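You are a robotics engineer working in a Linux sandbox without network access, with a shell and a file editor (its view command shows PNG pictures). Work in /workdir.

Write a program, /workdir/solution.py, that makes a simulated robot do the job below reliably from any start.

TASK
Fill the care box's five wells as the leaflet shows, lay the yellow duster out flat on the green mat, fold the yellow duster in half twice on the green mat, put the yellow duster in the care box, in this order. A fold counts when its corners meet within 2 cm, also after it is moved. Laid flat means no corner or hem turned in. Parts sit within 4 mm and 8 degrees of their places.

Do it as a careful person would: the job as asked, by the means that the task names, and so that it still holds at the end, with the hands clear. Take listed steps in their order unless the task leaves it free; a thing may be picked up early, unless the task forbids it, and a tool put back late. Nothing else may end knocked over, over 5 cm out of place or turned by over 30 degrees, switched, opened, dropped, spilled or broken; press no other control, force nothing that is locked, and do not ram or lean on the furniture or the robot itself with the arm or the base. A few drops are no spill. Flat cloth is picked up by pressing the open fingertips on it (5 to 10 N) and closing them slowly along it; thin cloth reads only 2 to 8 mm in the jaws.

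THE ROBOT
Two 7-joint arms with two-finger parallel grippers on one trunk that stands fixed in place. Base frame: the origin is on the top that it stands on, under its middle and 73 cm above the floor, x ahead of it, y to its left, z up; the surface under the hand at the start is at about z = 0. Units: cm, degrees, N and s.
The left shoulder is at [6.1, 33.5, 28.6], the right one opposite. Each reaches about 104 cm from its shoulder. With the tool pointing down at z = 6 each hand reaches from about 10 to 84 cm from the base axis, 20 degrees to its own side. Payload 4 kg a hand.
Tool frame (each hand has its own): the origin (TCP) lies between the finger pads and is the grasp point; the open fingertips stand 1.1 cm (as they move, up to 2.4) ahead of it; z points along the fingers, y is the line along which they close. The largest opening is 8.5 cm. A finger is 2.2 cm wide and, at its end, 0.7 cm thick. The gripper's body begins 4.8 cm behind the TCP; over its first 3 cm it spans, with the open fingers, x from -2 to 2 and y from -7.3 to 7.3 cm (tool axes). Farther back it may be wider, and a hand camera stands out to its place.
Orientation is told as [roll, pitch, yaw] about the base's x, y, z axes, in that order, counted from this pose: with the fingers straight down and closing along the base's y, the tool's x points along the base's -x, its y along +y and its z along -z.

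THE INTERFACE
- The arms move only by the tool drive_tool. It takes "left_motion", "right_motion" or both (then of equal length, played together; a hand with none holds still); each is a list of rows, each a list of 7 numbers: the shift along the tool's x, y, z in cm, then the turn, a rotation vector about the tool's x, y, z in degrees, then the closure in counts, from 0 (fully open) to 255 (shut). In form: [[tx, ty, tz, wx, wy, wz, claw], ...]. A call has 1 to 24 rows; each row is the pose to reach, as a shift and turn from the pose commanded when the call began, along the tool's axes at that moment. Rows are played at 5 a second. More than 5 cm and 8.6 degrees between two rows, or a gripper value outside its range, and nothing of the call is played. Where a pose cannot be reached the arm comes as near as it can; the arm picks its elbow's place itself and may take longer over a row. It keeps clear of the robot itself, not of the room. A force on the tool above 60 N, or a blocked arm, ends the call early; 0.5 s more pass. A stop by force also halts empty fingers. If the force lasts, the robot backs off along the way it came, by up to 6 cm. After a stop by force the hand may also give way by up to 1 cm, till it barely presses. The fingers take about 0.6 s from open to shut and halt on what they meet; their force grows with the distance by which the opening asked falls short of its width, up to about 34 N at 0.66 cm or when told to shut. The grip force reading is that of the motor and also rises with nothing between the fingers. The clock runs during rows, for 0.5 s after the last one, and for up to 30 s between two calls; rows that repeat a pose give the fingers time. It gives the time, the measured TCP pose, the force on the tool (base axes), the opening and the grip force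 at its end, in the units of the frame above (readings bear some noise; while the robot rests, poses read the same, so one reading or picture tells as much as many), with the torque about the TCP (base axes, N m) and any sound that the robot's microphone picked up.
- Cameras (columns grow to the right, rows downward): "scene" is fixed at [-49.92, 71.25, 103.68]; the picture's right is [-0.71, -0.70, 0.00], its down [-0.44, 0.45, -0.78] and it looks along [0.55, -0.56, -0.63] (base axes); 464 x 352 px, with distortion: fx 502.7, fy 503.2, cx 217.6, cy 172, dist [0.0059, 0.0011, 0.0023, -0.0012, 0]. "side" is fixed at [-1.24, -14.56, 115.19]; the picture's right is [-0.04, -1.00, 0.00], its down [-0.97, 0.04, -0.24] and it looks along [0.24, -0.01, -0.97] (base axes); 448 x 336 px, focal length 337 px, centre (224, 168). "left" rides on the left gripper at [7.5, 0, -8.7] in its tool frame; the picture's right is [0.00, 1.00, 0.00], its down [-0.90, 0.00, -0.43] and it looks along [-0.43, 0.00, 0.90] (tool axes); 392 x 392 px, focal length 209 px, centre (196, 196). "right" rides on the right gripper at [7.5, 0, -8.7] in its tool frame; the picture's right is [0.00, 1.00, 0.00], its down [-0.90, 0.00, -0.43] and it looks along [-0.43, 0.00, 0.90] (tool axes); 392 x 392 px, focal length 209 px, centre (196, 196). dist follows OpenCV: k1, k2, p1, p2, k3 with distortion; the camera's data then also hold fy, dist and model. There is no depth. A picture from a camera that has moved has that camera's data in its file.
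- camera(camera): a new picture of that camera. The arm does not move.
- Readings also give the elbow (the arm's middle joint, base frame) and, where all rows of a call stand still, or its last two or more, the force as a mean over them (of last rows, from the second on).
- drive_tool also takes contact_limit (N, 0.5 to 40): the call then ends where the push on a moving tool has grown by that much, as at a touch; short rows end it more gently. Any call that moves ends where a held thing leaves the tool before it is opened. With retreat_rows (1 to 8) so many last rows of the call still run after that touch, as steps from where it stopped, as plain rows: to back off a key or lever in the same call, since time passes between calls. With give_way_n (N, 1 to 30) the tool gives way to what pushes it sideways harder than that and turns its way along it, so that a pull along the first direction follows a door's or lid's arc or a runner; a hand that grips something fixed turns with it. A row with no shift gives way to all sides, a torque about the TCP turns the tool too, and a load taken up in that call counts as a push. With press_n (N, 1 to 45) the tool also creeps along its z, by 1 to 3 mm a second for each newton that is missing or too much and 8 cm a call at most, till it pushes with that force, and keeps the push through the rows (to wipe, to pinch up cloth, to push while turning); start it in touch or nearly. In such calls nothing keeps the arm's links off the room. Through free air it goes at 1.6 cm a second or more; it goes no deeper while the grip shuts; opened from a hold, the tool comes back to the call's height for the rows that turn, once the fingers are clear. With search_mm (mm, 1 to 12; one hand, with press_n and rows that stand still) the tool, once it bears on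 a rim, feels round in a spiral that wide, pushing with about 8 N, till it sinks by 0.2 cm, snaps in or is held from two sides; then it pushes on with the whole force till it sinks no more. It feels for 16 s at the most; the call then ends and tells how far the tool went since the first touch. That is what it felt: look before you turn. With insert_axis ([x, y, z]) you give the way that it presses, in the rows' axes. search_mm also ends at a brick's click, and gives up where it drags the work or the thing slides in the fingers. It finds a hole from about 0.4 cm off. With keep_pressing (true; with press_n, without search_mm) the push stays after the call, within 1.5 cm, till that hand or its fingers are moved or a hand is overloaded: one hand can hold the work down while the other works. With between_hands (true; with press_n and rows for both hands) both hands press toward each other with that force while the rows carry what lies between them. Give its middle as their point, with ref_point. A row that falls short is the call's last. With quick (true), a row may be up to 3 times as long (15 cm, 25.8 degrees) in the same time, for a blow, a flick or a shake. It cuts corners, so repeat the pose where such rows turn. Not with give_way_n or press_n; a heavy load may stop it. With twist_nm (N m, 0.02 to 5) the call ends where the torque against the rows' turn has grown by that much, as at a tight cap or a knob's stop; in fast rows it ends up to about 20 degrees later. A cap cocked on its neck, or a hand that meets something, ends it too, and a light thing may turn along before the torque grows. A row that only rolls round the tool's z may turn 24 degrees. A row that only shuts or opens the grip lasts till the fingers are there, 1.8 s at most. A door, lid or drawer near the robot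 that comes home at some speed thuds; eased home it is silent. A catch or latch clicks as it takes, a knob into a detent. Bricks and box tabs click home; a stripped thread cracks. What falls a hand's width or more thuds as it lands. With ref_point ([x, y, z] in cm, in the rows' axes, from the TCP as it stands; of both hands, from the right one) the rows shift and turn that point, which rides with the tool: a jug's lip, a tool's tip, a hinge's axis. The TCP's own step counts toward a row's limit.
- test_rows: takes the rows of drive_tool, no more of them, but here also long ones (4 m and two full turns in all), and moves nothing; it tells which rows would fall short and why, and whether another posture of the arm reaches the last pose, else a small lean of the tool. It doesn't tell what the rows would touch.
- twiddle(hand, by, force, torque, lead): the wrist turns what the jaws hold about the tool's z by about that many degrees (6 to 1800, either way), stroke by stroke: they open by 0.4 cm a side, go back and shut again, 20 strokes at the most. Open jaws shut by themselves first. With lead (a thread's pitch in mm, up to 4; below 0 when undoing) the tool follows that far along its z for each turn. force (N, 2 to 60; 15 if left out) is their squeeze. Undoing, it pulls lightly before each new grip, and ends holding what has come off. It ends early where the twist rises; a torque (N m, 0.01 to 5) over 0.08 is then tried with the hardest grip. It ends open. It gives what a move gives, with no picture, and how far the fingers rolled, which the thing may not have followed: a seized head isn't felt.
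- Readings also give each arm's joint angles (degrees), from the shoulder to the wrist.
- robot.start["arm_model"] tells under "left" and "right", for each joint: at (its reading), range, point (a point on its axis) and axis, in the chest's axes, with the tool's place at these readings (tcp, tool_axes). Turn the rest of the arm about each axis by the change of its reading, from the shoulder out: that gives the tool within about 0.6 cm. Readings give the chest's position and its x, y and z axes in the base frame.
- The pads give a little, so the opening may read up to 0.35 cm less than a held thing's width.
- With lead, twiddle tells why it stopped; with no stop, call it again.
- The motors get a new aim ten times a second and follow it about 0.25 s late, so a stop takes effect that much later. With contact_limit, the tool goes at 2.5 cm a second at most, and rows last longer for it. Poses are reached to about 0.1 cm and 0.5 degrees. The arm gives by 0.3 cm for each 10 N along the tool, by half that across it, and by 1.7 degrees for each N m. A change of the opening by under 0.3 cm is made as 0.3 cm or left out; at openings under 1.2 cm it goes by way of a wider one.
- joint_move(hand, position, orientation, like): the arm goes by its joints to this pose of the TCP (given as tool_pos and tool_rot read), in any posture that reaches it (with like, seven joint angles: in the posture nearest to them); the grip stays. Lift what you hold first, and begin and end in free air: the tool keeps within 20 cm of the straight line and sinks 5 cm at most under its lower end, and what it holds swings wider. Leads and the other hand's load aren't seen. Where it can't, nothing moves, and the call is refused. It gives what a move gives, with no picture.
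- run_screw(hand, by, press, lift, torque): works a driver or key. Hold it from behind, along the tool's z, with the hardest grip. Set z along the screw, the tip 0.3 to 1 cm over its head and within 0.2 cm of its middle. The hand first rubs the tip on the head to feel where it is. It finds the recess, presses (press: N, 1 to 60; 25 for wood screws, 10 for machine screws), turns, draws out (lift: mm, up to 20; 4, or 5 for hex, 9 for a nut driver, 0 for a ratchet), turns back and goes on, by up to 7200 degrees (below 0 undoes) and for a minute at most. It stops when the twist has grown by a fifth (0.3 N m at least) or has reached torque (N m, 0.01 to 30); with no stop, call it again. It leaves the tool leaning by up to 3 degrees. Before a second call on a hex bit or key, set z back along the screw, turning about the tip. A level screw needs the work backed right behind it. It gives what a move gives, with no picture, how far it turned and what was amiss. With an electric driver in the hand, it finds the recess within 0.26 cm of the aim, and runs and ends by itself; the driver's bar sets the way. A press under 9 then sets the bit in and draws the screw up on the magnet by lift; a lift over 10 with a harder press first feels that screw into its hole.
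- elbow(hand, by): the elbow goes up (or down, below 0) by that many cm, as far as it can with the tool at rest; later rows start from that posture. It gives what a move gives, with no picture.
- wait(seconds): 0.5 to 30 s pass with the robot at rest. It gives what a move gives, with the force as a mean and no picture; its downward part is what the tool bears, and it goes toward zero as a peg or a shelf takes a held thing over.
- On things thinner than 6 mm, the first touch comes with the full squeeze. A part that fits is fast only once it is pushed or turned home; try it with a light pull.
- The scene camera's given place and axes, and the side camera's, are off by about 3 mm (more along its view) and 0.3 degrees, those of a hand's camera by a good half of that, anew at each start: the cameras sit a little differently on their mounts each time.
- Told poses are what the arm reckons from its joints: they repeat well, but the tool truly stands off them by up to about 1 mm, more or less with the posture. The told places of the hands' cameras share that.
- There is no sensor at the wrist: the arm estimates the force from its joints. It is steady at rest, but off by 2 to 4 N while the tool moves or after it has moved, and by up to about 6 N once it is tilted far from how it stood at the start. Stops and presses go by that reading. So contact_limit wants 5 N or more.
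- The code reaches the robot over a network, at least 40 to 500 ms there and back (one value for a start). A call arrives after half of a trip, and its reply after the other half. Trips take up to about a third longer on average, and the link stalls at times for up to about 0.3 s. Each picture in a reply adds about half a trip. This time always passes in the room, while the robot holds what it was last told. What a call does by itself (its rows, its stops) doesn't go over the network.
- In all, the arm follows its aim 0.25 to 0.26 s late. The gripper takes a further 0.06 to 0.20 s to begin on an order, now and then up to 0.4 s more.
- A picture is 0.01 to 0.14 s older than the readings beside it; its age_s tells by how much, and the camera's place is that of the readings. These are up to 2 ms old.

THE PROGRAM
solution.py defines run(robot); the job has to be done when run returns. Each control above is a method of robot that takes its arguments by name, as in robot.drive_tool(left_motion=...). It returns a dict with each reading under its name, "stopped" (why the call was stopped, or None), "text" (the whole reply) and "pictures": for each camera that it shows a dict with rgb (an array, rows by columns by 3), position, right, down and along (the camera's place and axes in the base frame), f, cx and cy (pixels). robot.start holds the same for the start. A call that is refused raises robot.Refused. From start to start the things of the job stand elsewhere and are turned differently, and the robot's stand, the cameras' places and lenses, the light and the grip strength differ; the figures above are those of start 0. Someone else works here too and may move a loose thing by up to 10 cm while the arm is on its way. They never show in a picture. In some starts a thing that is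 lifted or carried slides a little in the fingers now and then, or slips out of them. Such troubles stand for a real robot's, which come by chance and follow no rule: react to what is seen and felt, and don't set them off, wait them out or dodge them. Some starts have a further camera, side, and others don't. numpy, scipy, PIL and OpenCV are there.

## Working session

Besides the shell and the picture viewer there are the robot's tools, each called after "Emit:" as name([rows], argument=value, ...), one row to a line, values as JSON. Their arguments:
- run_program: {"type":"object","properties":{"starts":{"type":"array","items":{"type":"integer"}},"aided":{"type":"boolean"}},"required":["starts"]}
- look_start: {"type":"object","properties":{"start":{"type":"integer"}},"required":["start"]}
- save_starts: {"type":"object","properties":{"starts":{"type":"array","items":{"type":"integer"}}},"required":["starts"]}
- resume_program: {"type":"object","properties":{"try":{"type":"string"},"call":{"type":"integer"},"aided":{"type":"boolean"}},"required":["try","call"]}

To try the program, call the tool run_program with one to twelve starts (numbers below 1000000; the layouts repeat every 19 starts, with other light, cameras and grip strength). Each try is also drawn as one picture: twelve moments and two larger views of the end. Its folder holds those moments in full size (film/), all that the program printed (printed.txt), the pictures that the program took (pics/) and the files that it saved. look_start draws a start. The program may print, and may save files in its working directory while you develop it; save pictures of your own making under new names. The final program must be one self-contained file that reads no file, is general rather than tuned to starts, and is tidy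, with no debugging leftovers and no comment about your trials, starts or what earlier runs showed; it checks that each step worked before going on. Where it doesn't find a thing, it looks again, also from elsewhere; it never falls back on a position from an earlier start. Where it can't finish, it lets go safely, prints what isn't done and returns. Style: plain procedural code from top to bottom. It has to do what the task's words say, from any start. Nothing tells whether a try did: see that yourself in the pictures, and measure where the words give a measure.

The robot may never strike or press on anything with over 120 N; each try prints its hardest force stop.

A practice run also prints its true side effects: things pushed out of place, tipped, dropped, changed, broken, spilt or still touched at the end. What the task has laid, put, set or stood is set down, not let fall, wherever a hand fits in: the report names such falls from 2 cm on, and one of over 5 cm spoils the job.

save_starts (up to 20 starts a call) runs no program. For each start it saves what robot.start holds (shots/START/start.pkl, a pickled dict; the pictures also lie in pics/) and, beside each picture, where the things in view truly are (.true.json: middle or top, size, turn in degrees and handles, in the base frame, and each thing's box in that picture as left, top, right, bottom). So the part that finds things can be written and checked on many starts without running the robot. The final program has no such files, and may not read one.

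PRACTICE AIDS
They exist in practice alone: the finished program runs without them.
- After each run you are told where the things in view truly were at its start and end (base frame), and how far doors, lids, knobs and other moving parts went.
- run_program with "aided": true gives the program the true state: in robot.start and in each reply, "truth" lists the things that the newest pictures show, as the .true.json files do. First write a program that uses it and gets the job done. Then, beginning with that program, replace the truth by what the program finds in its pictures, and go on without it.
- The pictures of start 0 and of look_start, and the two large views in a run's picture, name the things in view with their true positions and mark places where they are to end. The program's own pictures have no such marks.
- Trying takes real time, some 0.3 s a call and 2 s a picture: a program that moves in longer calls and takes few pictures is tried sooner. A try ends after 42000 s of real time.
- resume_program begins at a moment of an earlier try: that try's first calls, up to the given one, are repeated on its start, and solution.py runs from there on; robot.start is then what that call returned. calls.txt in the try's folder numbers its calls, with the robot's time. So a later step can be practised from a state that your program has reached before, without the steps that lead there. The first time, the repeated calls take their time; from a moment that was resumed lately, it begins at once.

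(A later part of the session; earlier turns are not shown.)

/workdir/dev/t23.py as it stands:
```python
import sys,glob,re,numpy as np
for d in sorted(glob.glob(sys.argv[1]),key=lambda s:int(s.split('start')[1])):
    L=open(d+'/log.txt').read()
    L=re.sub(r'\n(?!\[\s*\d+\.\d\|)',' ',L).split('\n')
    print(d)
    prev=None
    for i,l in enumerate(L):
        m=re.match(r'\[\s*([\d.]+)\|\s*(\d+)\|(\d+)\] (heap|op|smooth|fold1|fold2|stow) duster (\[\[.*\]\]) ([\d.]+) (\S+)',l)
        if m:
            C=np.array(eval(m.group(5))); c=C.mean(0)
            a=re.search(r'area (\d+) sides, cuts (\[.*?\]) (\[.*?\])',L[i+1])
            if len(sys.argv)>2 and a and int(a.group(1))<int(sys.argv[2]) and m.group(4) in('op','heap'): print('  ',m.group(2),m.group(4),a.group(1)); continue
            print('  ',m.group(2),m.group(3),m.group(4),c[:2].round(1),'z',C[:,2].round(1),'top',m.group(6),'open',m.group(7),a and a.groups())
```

```bash
cd /workdir; ls runs | tail -15; wc -l s/*.py; python3 dev/t23.py 'runs/044_*' 850 | head -150
```

```text
043_start48
043_start51
043_start55
044_start38
044_start39
044_start40
044_start41
044_start42
044_start43
044_start44
044_start45
044_start47
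044_start48
044_start51
044_start55
   557 s/cloth.py
    33 s/debug.py
   146 s/fold.py
    29 s/main.py
   177 s/models.py
   311 s/motion.py
   494 s/parts.py
   109 s/places.py
    90 s/vision.py
    88 s/x1.py
     7 s/x2.py
     9 s/x3.py
    71 s/x4.py
    56 s/x5.py
    41 s/x6.py
    12 s/x7.py
    30 s/x8.py
    19 s/x9.py
  2279 total
runs/044_start38
   92 heap 289
   520 op 336
   1319 op 512
   1992 58 op [36.6  8.2] z [0.3 2.2 0.4 0.3] top 3.2 open 0.87 ('862', '[31.  28.1 30.8 27.6]', '[2.2 0.1 0.3 0.7]')
   2329 72 op [41.8  9.2] z [0.3 2.5 0.3 0.4] top 2.5 open 0.93 ('904', '[30.1 30.5 31.7 29. ]', '[3.3 1.1 0.2 0.5]')
   2729 86 op [37.5  6.5] z [1.1 2.6 0.5 0.7] top 2.6 open 0.96 ('929', '[31.5 31.1 31.1 29. ]', '[2.9 0.5 0.3 0.5]')
   2952 101 smooth [36.6  7.4] z [0.5 2.4 0.5 0.3] top 2.4 open 1.0 ('968', '[31.3 31.1 31.3 30.8]', '[1.  0.1 0.4 0.4]')
   3107 112 smooth [40.9 11.5] z [0.4 2.4 0.3 0.3] top 2.4 open 0.95 ('930', '[30.6 30.  30.8 30.7]', '[0.8 0.2 0.9 0.1]')
   3533 126 op [40.8  8. ] z [0.4 2.5 0.3 0.3] top 2.5 open 0.97 ('952', '[31.2 30.5 30.8 31. ]', '[0.4 1.1 0.1 0.8]')
   3759 141 smooth [40.4  9.5] z [0.4 2.4 0.3 0.3] top 2.4 open 0.98 ('963', '[30.7 31.  31.5 30.9]', '[0.2 0.9 0.3 0.1]')
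   4008 154 fold1 [37.3  5.4] z [0.7 2.6 0.3 0.6] top 2.6 open 0.51 ('491', '[31.8 15.7 31.4 15.4]', '[0.1 1.  0.3 0.1]')
   4740 177 fold2 [37.6 10.6] z [0.8 2.5 0.3 0.3] top 3.7 open 0.31 ('306', '[16.5 18.1 20.1 19.8]', '[1.4 3.5 4.4 0.5]')
runs/044_start39
   109 heap 320
   570 op 332
   1259 42 op [41.1 12.5] z [0.3 0.3 0.3 3.1] top 3.1 open 0.9 ('890', '[31.2 27.7 31.6 29.2]', '[0.2 1.4 0.3 1.8]')
   1810 56 op [37.5 15.2] z [0.3 0.3 0.3 3. ] top 3.0 open 0.97 ('960', '[31.3 31.4 31.5 30.9]', '[0.5 2.5 0.7 2.7]')
   2068 71 smooth [40.2 12.6] z [0.3 0.3 0.3 2.4] top 2.4 open 0.98 ('973', '[31.1 31.3 31.7 31.5]', '[0.4 1.9 0.5 2.3]')
   2184 82 smooth [42.6 10.3] z [0.3 0.3 0.3 2. ] top 2.0 open 0.94 ('927', '[29.8 31.2 31.6 29.6]', '[0.5 2.5 0.6 0.5]')
   2618 97 op [38.5 12.8] z [0.3 0.3 0.3 2.2] top 2.2 open 0.97 ('964', '[31.  31.2 31.3 31.2]', '[1.5 1.1 1.3 0.2]')
   2829 112 smooth [37.5  9.2] z [0.3 0.3 0.3 2. ] top 2.0 open 0.99 ('990', '[31.2 31.5 31.8 31.6]', '[0.7 0.6 0.8 0. ]')
   3243 127 fold1 [36.7 10.5] z [0.3 0.3 0.3 0.3] top 1.8 open 0.52 ('505', '[31.6 15.9 32.1 15.9]', '[0.1 0.7 0.8 0.1]')
   3749 150 fold2 [35.6 15.7] z [0.3 0.3 0.3 0.3] top 2.3 open 0.28 ('271', '[16.5 16.7 16.8 16.1]', '[0.9 1.  0.6 0.3]')
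   3983 162 stow [ 36.8 -15.1] z [1.2 0.9 1.  1.1] top 2.4 open 0.27 ('266', '[16.3 16.8 16.6 15.9]', '[0.7 0.7 0.5 0.1]')
runs/044_start40
   89 heap 300
   664 op 312
   1454 op 433
   2400 op 629
   2827 op 815
   3287 90 op [40.4 23.8] z [0.4 0.3 0.3 0.3] top 1.9 open 0.96 ('936', '[31.2 29.9 31.5 30. ]', '[0.5 0.6 0.4 0.6]')
   3491 105 smooth [41.9 23.6] z [0.5 0.3 0.3 0.3] top 0.9 open 0.99 ('984', '[31.1 31.1 31.8 31.4]', '[0.2 0.5 0.3 0.3]')
   3799 118 fold1 [36.9 20.7] z [0.9 0.4 0.3 0.3] top 1.6 open 0.5 ('508', '[32.1 15.9 31.7 15.8]', '[0.2 0.2 0.3 0.1]')
   4453 149 fold2 [40.7 28.8] z [0.9 0.8 0.3 0.5] top 3.5 open 0.32 ('304', '[21.3 21.6 16.  14.7]', '[4.6 1.6 0.1 0.5]')
runs/044_start41
   97 heap 279
   618 op 359
   1277 op 718
   1832 op 844
   2295 70 op [38.8 23.7] z [0.3 0.3 0.3 0.5] top 1.5 open 0.98 ('946', '[31.3 31.  30.8 30.2]', '[0.7 1.2 0.2 0.5]')
   2457 85 smooth [39.  22.3] z [0.3 0.3 0.3 0.5] top 0.9 open 0.98 ('970', '[31.1 30.7 31.5 31.1]', '[0.4 0.6 0.1 0.1]')
   2856 98 fold1 [36.6 20.1] z [0.4 0.4 0.3 0.3] top 1.2 open 0.5 ('498', '[32.  15.6 31.6 15.7]', '[0.4 0.3 0.2 0.1]')
   3747 129 fold2 [35.9 26.2] z [0.4 0.6 0.5 0.5] top 1.9 open 0.27 ('261', '[16.1 16.5 16.7 15.6]', '[1.  0.3 0.7 0.1]')
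   3982 141 stow [36.2 -5.9] z [0.9 1.4 1.1 1. ] top 2.5 open 0.26 ('261', '[16.2 16.4 16.2 15.8]', '[0.4 0.5 0.4 0.1]')
runs/044_start42
   98 heap 298
   538 op 454
   1260 op 692
   1841 56 op [37.8 32.9] z [1.  0.3 0.3 3.2] top 3.2 open 0.96 ('949', '[30.8 31.4 31.5 30.3]', '[1.3 0.6 3.  0.2]')
   2106 71 smooth [40.2 35. ] z [0.8 0.3 0.3 1.8] top 1.8 open 0.98 ('969', '[31.3 31.5 31.5 30.9]', '[0.7 0.1 3.3 0.2]')
   2250 82 smooth [36.5 31.4] z [0.8 0.3 0.3 1.2] top 1.4 open 0.95 ('939', '[31.4 31.3 30.2 30.1]', '[1.2 0.1 1.7 0.1]')
   2390 93 smooth [35.5 30.4] z [0.8 0.3 0.3 3. ] top 3.0 open 0.92 ('916', '[31.4 31.2 29.3 29.2]', '[1.4 0.1 0.1 0.2]')
   2722 107 op [41.6 34. ] z [0.4 0.3 0.3 3. ] top 3.0 open 0.95 ('950', '[31.4 31.  30.9 30.3]', '[1.9 0.3 1.1 0.2]')
   2941 122 smooth [43.7 36.3] z [0.5 0.3 0.3 1.8] top 2.0 open 0.98 ('980', '[31.3 31.4 31.5 31.2]', '[0.6 0.2 1.8 0.4]')
   3119 133 smooth [39.2 31.9] z [0.6 0.3 0.3 2.3] top 2.3 open 0.94 ('927', '[30.8 29.6 31.  30.5]', '[0.9 0.1 1.7 0.3]')
   3766 151 op [36.6 30.6] z [0.6 0.3 0.3 2.7] top 2.7 open 0.91 ('906', '[31.4 31.6 30.9 27.2]', '[0.9 0.9 1.8 0.4]')
   4177 167 op [42.2 34.2] z [0.3 1.2 0.3 2.1] top 2.1 open 0.95 ('944', '[31.7 29.1 31.6 31. ]', '[0.2 0.6 2.2 1. ]')
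   4338 182 smooth [41.9 35.2] z [0.3 0.3 0.3 1. ] top 1.3 open 1.0 ('985', '[31.5 31.5 31.7 31.2]', '[0.9 0.2 2.2 0.2]')
   4467 193 smooth [39.2 32.5] z [0.3 0.3 0.3 2.5] top 2.5 open 0.96 ('948', '[31.5 31.4 30.2 30.1]', '[1.4 0.1 0.7 0.2]')
   4595 204 smooth [24.  27.8] z [5.2 2.  0.3 1.1] top 5.2 open 0.34 ('346', '[19.7 22.7 19.3 14. ]', '[0.2 0.3 1.9 2.2]')
runs/044_start43
   99 heap 281
   569 op 307
   1283 42 op [38.3 30.8] z [0.4 0.6 1.1 0.3] top 2.6 open 0.91 ('889', '[32.4 31.6 28.  29.4]', '[1.8 2.2 1.9 2.4]')
   1908 56 op [41.8 32.9] z [0.3 0.7 0.3 0.3] top 2.3 open 0.93 ('915', '[31.2 31.7 31.1 27.9]', '[2.  0.9 1.4 0.9]')
   2346 70 op [38. 33.] z [0.3 0.5 0.3 0.3] top 1.7 open 0.98 ('953', '[31.3 31.1 31.1 30.8]', '[0.7 1.5 2.1 0.9]')
   2510 85 smooth [38.2 28.4] z [0.3 0.3 0.1 0.3] top 1.1 open 1.0 ('983', '[31.7 31.  31.5 31.5]', '[0.5 0.6 1.4 0.6]')
   2646 96 smooth [35.1 26.2] z [0.3 0.3 0.1 0.1] top 1.0 open 0.96 ('943', '[31.2 30.7 30.5 30.7]', '[0.9 0.3 1.2 0.3]')
   2794 112 smooth [33.1 25.3] z [0.3 0.3 0.2 0.1] top 1.7 open 0.93 ('921', '[30.  30.9 30.9 30.3]', '[1.  0.3 1.6 0.2]')
   3225 126 op [38.5 33.3] z [0.3 0.5 0.3 0.3] top 2.0 open 0.97 ('948', '[31.6 31.2 30.8 30. ]', '[0.4 1.2 0.4 1.5]')
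   3427 141 smooth [36.8 31.6] z [0.3 0.4 0.3 0.3] top 0.9 open 1.0 ('974', '[31.1 31.  31.5 31.2]', '[0.2 0.5 0.4 1.1]')
   3523 152 smooth [39.9 28.2] z [0.3 0.6 0.3 0.3] top 0.9 open 0.96 ('950', '[31.  31.1 31.3 30.1]', '[0.  0.9 0.2 1.3]')
   3530 157 smooth [39.9 28.2] z [0.3 0.6 0.3 0.3] top 0.9 open 0.96 ('949', '[30.9 31.1 31.3 30.1]', '[0.1 0.9 0.2 1.2]')
   4168 175 op [38.8 32. ] z [0.3 0.3 0.3 0.3] top 3.1 open 0.92 ('900', '[32.  30.6 29.2 29.2]', '[1.4 1.1 2.4 0.9]')
   4519 191 op [41.1 33.5] z [0.3 0.3 0.3 0.3] top 1.4 open 0.96 ('943', '[31.  30.9 31.4 30.1]', '[2.1 0.9 0.9 0.7]')
   4681 206 smooth [40.5 31.8] z [0.3 0.3 0.3 0.3] top 1.2 open 0.99 ('964', '[31.  30.9 31.6 30.9]', '[1.3 0.3 0.6 0.8]')
   4783 222 smooth [47.3 38.2] z [0.1 0.3 0.3 0.1] top 3.4 open 0.89 ('877', '[31.7 31.2 27.3 29.1]', '[1.  0.4 2.  1.5]')
runs/044_start44
   111 heap 270
   705 op 401
   1471 op 791
   2149 57 op [37.2 13. ] z [0.3 0.3 0.3 0.3] top 2.0 open 0.94 ('923', '[31.2 31.6 30.  29.4]', '[1.2 1.3 0.9 1.7]')
   2337 72 smooth [37.6 10.6] z [0.3 0.4 0.3 0.3] top 1.0 open 1.0 ('975', '[31.4 30.8 31.4 31.5]', '[0.5 0.3 0.6 1.3]')
   2468 85 smooth [39.5  9. ] z [0.4 0.4 0.3 0.3] top 2.6 open 0.89 ('867', '[28.2 30.6 30.3 28.8]', '[0.6 1.2 1.1 0.2]')
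   2964 99 op [37.8 12.8] z [0.5 0.3 0.3 0.3] top 1.6 open 0.97 ('950', '[31.  31.  31.5 30.3]', '[0.4 1.1 1.9 0.2]')
   3178 114 smooth [39.8 13.5] z [0.7 0.3 0.3 0.3] top 1.0 open 1.0 ('983', '[31.6 31.2 31.4 31.3]', '[0.4 0.7 0.6 0.2]')
   3509 127 fold1 [36.6 10.5] z [0.3 0.3 0.8 0.7] top 1.7 open 0.51 ('503', '[31.8 15.7 32.  16. ]', '[0.1 0.7 0.9 0.1]')
   4234 150 fold2 [35.7 15.9] z [0.3 0.3 0.9 1.3] top 2.1 open 0.26 ('257', '[16.3 15.8 16.1 16.1]', '[0.2 0.7 0.1 0.5]')
   4470 162 stow [ 37.  -15.4] z [1.  0.9 1.8 1.9] top 2.3 open 0.26 ('257', '[16.1 15.9 16.2 15.9]', '[0.1 0.6 0.3 0.3]')
runs/044_start45
   109 heap 265
   713 op 286
   1444 op 477
   2172 op 847
   2517 74 op [41.1 13.5] z [0.4 0.3 0.5 0.3] top 2.1 open 0.94 ('922', '[31.1 30.1 31.3 29.2]', '[0.  0.7 1.6 0.5]')
   2713 89 smooth [44.7 15.8] z [0.5 0.3 0.3 0.3] top 1.0 open 0.99 ('978', '[31.5 31.2 31.4 31.3]', '[0.3 0.4 1.4 0.9]')
   2854 100 smooth [41.1 11.8] z [0.6 0.3 0.3 0.3] top 1.6 open 0.95 ('939', '[31.1 30.8 30.4 30.4]', '[0.7 0.2 0.6 0.6]')
   3298 113 fold1 [36.7 10.7] z [0.5 0.3 0.6 0.4] top 1.8 open 0.5 ('498', '[31.1 16.  32.3 15.6]', '[0.2 0.9 0.9 0.3]')
   3878 136 fold2 [35.6 15.5] z [1.1 0.5 0.3 1. ] top 3.1 open 0.27 ('267', '[16.4 16.3 17.2 15.8]', '[1.  1.2 0.2 0.5]')
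   4092 148 stow [ 35.8 -16.9] z [3.1 1.1 1.1 2.2] top 3.1 open 0.28 ('277', '[16.  18.  17.9 15.6]', '[0.7 2.3 0.5 0.2]')
runs/044_start47
   92 heap 297
   527 op 361
   1196 op 742
   1778 56 op [39.4 28.8] z [0.8 3.1 0.3 0.3] top 3.1 open 0.97 ('953', '[31.8 30.5 30.6 31. ]', '[1.7 0.3 0.5 0.8]')
   2061 71 smooth [39.2 31.2] z [0.3 1.9 0.3 0.3] top 1.9 open 1.0 ('978', '[31.5 31.2 31.5 30.8]', '[0.  0.1 0.5 0.5]')
   2170 81 smooth [34.2 28.7] z [0.3 2.  0.3 0.3] top 2.0 open 1.0 ('982', '[31.6 31.2 31.3 31.2]', '[0.2 0.1 0.4 0.4]')
   2193 91 fold1 [34.2 28.7] z [0.3 2.  0.3 0.3] top 2.0 open 1.0 ('980', '[31.6 31.2 31.3 31.2]', '[0.2 0.1 0.4 0.4]')
   2377 106 smooth [33.7 28.7] z [0.3 2.  0.3 0.3] top 2.0 open 0.99 ('976', '[31.6 30.8 31.3 31.2]', '[0.3 0.2 0.2 0.3]')
   2399 116 fold1 [33.7 28.7] z [0.3 2.  0.3 0.3] top 2.0 open 0.99 ('975', '[31.6 30.8 31.3 31.1]', '[0.4 0.1 0.2 0.2]')
   2581 131 smooth [33.8 26.4] z [0.3 2.  0.3 0.3] top 2.0 open 1.0 ('979', '[31.5 30.9 31.5 31.3]', '[0.5 0.7 0.2 0.2]')
   2603 141 fold1 [33.8 26.4] z [0.3 2.  0.3 0.3] top 2.0 open 1.0 ('977', '[31.5 30.8 31.4 31.3]', '[0.4 0.6 0.2 0.2]')
   2802 156 smooth [33.4 26.8] z [0.3 1.9 0.3 0.3] top 1.9 open 1.0 ('980', '[31.7 30.9 31.3 31.3]', '[0.4 0.2 0.2 0.2]')
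   2824 166 fold1 [33.4 26.8] z [0.3 1.9 0.3 0.3] top 1.9 open 1.0 ('979', '[31.6 30.9 31.3 31.3]', '[0.4 0.1 0.2 0.2]')
   3037 181 smooth [33.  27.2] z [0.3 1.9 0.3 0.3] top 1.9 open 1.0 ('977', '[31.7 30.8 31.1 31.4]', '[0.4 0.1 0.1 0.3]')
   3059 191 fold1 [33.  27.2] z [0.3 1.9 0.3 0.3] top 1.9 open 1.0 ('978', '[31.7 30.8 31.1 31.4]', '[0.4 0.1 0.2 0.3]')
   3273 206 smooth [32.8 27.6] z [0.3 1.9 0.3 0.3] top 1.9 open 1.0 ('987', '[31.7 31.2 31.4 31.4]', '[0.3 0.2 0.3 0.3]')
   3297 216 fold1 [32.8 27.6] z [0.3 1.9 0.3 0.3] top 1.9 open 1.0 ('987', '[31.6 31.2 31.4 31.3]', '[0.2 0.2 0.2 0.3]')
   3484 231 smooth [31.8 28.8] z [0.3 2.  0.3 0.3] top 2.0 open 1.0 ('981', '[31.7 31.1 31.3 31.2]', '[0.4 0.1 0.3 0.3]')
   3509 241 fold1 [31.8 28.8] z [0.3 2.  0.3 0.3] top 2.0 open 1.0 ('981', '[31.6 31.1 31.3 31.2]', '[0.3 0.1 0.3 0.3]')
   3707 256 smooth [31.2 29.1] z [0.3 2.  0.3 0.3] top 2.0 open 1.0 ('979', '[31.5 31.  31.4 31.3]', '[0.4 0.3 0.2 0.2]')
   3729 266 fold1 [31.2 29.1] z [0.3 2.  0.3 0.3] top 2.0 open 1.0 ('978', '[31.5 30.9 31.3 31.2]', '[0.4 0.2 0.2 0.2]')
   3928 281 smooth [31.4 28.4] z [0.3 2.1 0.3 0.3] top 2.1 open 1.0 ('979', '[31.8 30.6 31.3 31.5]', '[0.5 0.2 0.3 0.3]')
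   3949 291 fold1 [31.4 28.4] z [0.3 2.1 0.3 0.3] top 2.1 open 1.0 ('979', '[31.7 30.6 31.3 31.4]', '[0.4 0.2 0.1 0.3]')
   4136 306 smooth [32.  28.2] z [0.3 2.1 0.3 0.3] top 2.1 open 1.0 ('983', '[31.7 30.7 31.4 31.6]', '[0.4 0.1 0.4 0.3]')
   4156 316 fold1 [32.  28.2] z [0.3 2.1 0.3 0.3] top 2.1 open 1.0 ('982', '[31.7 30.7 31.4 31.5]', '[0.3 0.1 0.3 0.3]')
   4342 331 smooth [30.8 29.6] z [0.3 2.  0.3 0.3] top 2.0 open 1.0 ('982', '[31.6 31.2 31.4 31.1]', '[0.3 0.2 0.3 0.4]')
   4364 341 fold1 [30.8 29.6] z [0.3 2.  0.3 0.3] top 2.0 open 1.0 ('983', '[31.6 31.2 31.4 31.1]', '[0.2 0.2 0.2 0.3]')
   4534 356 smooth [30.5 30. ] z [0.3 2.  0.3 0.3] top 2.0 open 1.0 ('987', '[31.6 31.1 31.4 31.5]', '[0.3 0.2 0.2 0.3]')
   4555 366 fold1 [30.5 30. ] z [0.3 2.  0.3 0.3] top 2.0 open 1.0 ('987', '[31.6 31.1 31.4 31.5]', '[0.3 0.2 0.3 0.3]')
   4707 381 smooth [30.2 31.5] z [0.3 2.  0.3 0.3] top 2.0 open 1.0 ('983', '[31.7 31.1 31.3 31.2]', '[0.4 0.1 0.3 0.3]')
   4727 391 fold1 [30.2 31.5] z [0.3 2.  0.3 0.3] top 2.0 open 1.0 ('982', '[31.7 31.1 31.3 31.2]', '[0.3 0.2 0.3 0.4]')
   4867 406 smooth [29.9 32. ] z [0.3 2.  0.3 0.3] top 2.0 open 1.0 ('988', '[31.6 30.9 31.3 31.8]', '[0.3 0.2 0.3 0.3]')
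   4946 416 smooth [33.8 28.6] z [0.3 2.  0.3 0.3] top 2.0 open 1.0 ('983', '[31.7 31.1 31.1 31.5]', '[0.3 0.1 0.2 0.4]')
   4963 426 fold1 [33.8 28.6] z [0.3 2.  0.3 0.3] top 2.0 open 1.0 ('983', '[31.7 31.1 31.1 31.4]', '[0.3 0.1 0.2 0.3]')
   5079 441 smooth [33.5 29.1] z [0.3 2.  0.3 0.3] top 2.0 open 1.0 ('975', '[31.5 30.9 31.2 31.2]', '[0.4 0.2 0.2 0.3]')
   5097 451 fold1 [33.5 29.1] z [0.3 2.  0.3 0.3] top 2.0 open 1.0 ('974', '[31.4 30.9 31.2 31.2]', '[0.3 0.2 0.2 0.3]')
   5226 466 smooth [33.2 29.2] z [0.3 2.  0.3 0.3] top 2.0 open 1.0 ('982', '[31.5 31.  31.5 31.3]', '[0.3 0.4 0.2 0.2]')
   5245 476 fold1 [33.2 29.2] z [0.3 2.  0.3 0.3] top 2.0 open 1.0 ('982', '[31.5 31.1 31.4 31.3]', '[0.3 0.4 0.2 0.2]')
   5389 491 smooth [32.6 30.7] z [0.3 2.  0.3 0.3] top 2.0 open 1.0 ('982', '[31.7 31.1 31.3 31.3]', '[0.2 0.1 0.3 0.4]')
   5409 501 fold1 [32.6 30.7] z [0.3 2.  0.3 0.3] top 2.0 open 1.0 ('980', '[31.6 31.1 31.3 31.2]', '[0.3 0.1 0.3 0.4]')
   5551 516 smooth [32.2 30.9] z [0.3 2.  0.3 0.3] top 2.0 open 1.0 ('989', '[31.6 31.1 31.4 31.6]', '[0.3 0.2 0.3 0.3]')
   5570 526 fold1 [32.2 30.9] z [0.3 2.  0.3 0.3] top 2.0 open 1.0 ('988', '[31.6 31.2 31.4 31.5]', '[0.3 0.2 0.3 0.3]')
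   5711 541 smooth [32.2 32. ] z [0.3 2.  0.3 0.3] top 2.0 open 1.0 ('982', '[31.6 31.2 31.4 31.1]', '[0.3 0.1 0.4 0.3]')
   5793 551 smooth [34. 29.] z [0.3 2.  0.3 0.3] top 2.0 open 0.99 ('972', '[31.7 30.9 30.9 31.1]', '[0.3 0.1 0.3 0.4]')
   5811 561 fold1 [34. 29.] z [0.3 2.  0.3 0.3] top 2.0 open 0.99 ('970', '[31.7 30.8 30.9 31.1]', '[0.2 0.1 0.3 0.4]')
   5944 576 smooth [32.6 29.6] z [0.6 2.  0.3 0.3] top 2.0 open 1.0 ('979', '[31.2 31.  31.7 31.2]', '[0.4 0.4 0.2 0.1]')
   5964 586 fold1 [32.6 29.6] z [0.6 2.  0.3 0.3] top 2.0 open 1.0 ('980', '[31.2 31.  31.7 31.2]', '[0.3 0.4 0.2 0.1]')
   6108 601 smooth [32.6 29.8] z [0.3 2.  0.3 0.3] top 2.0 open 1.0 ('983', '[31.3 31.1 31.6 31.3]', '[0.4 0.4 0.3 0.2]')Exception ignored on flushing sys.stdout:
BrokenPipeError: [Errno 32] Broken pipe
```

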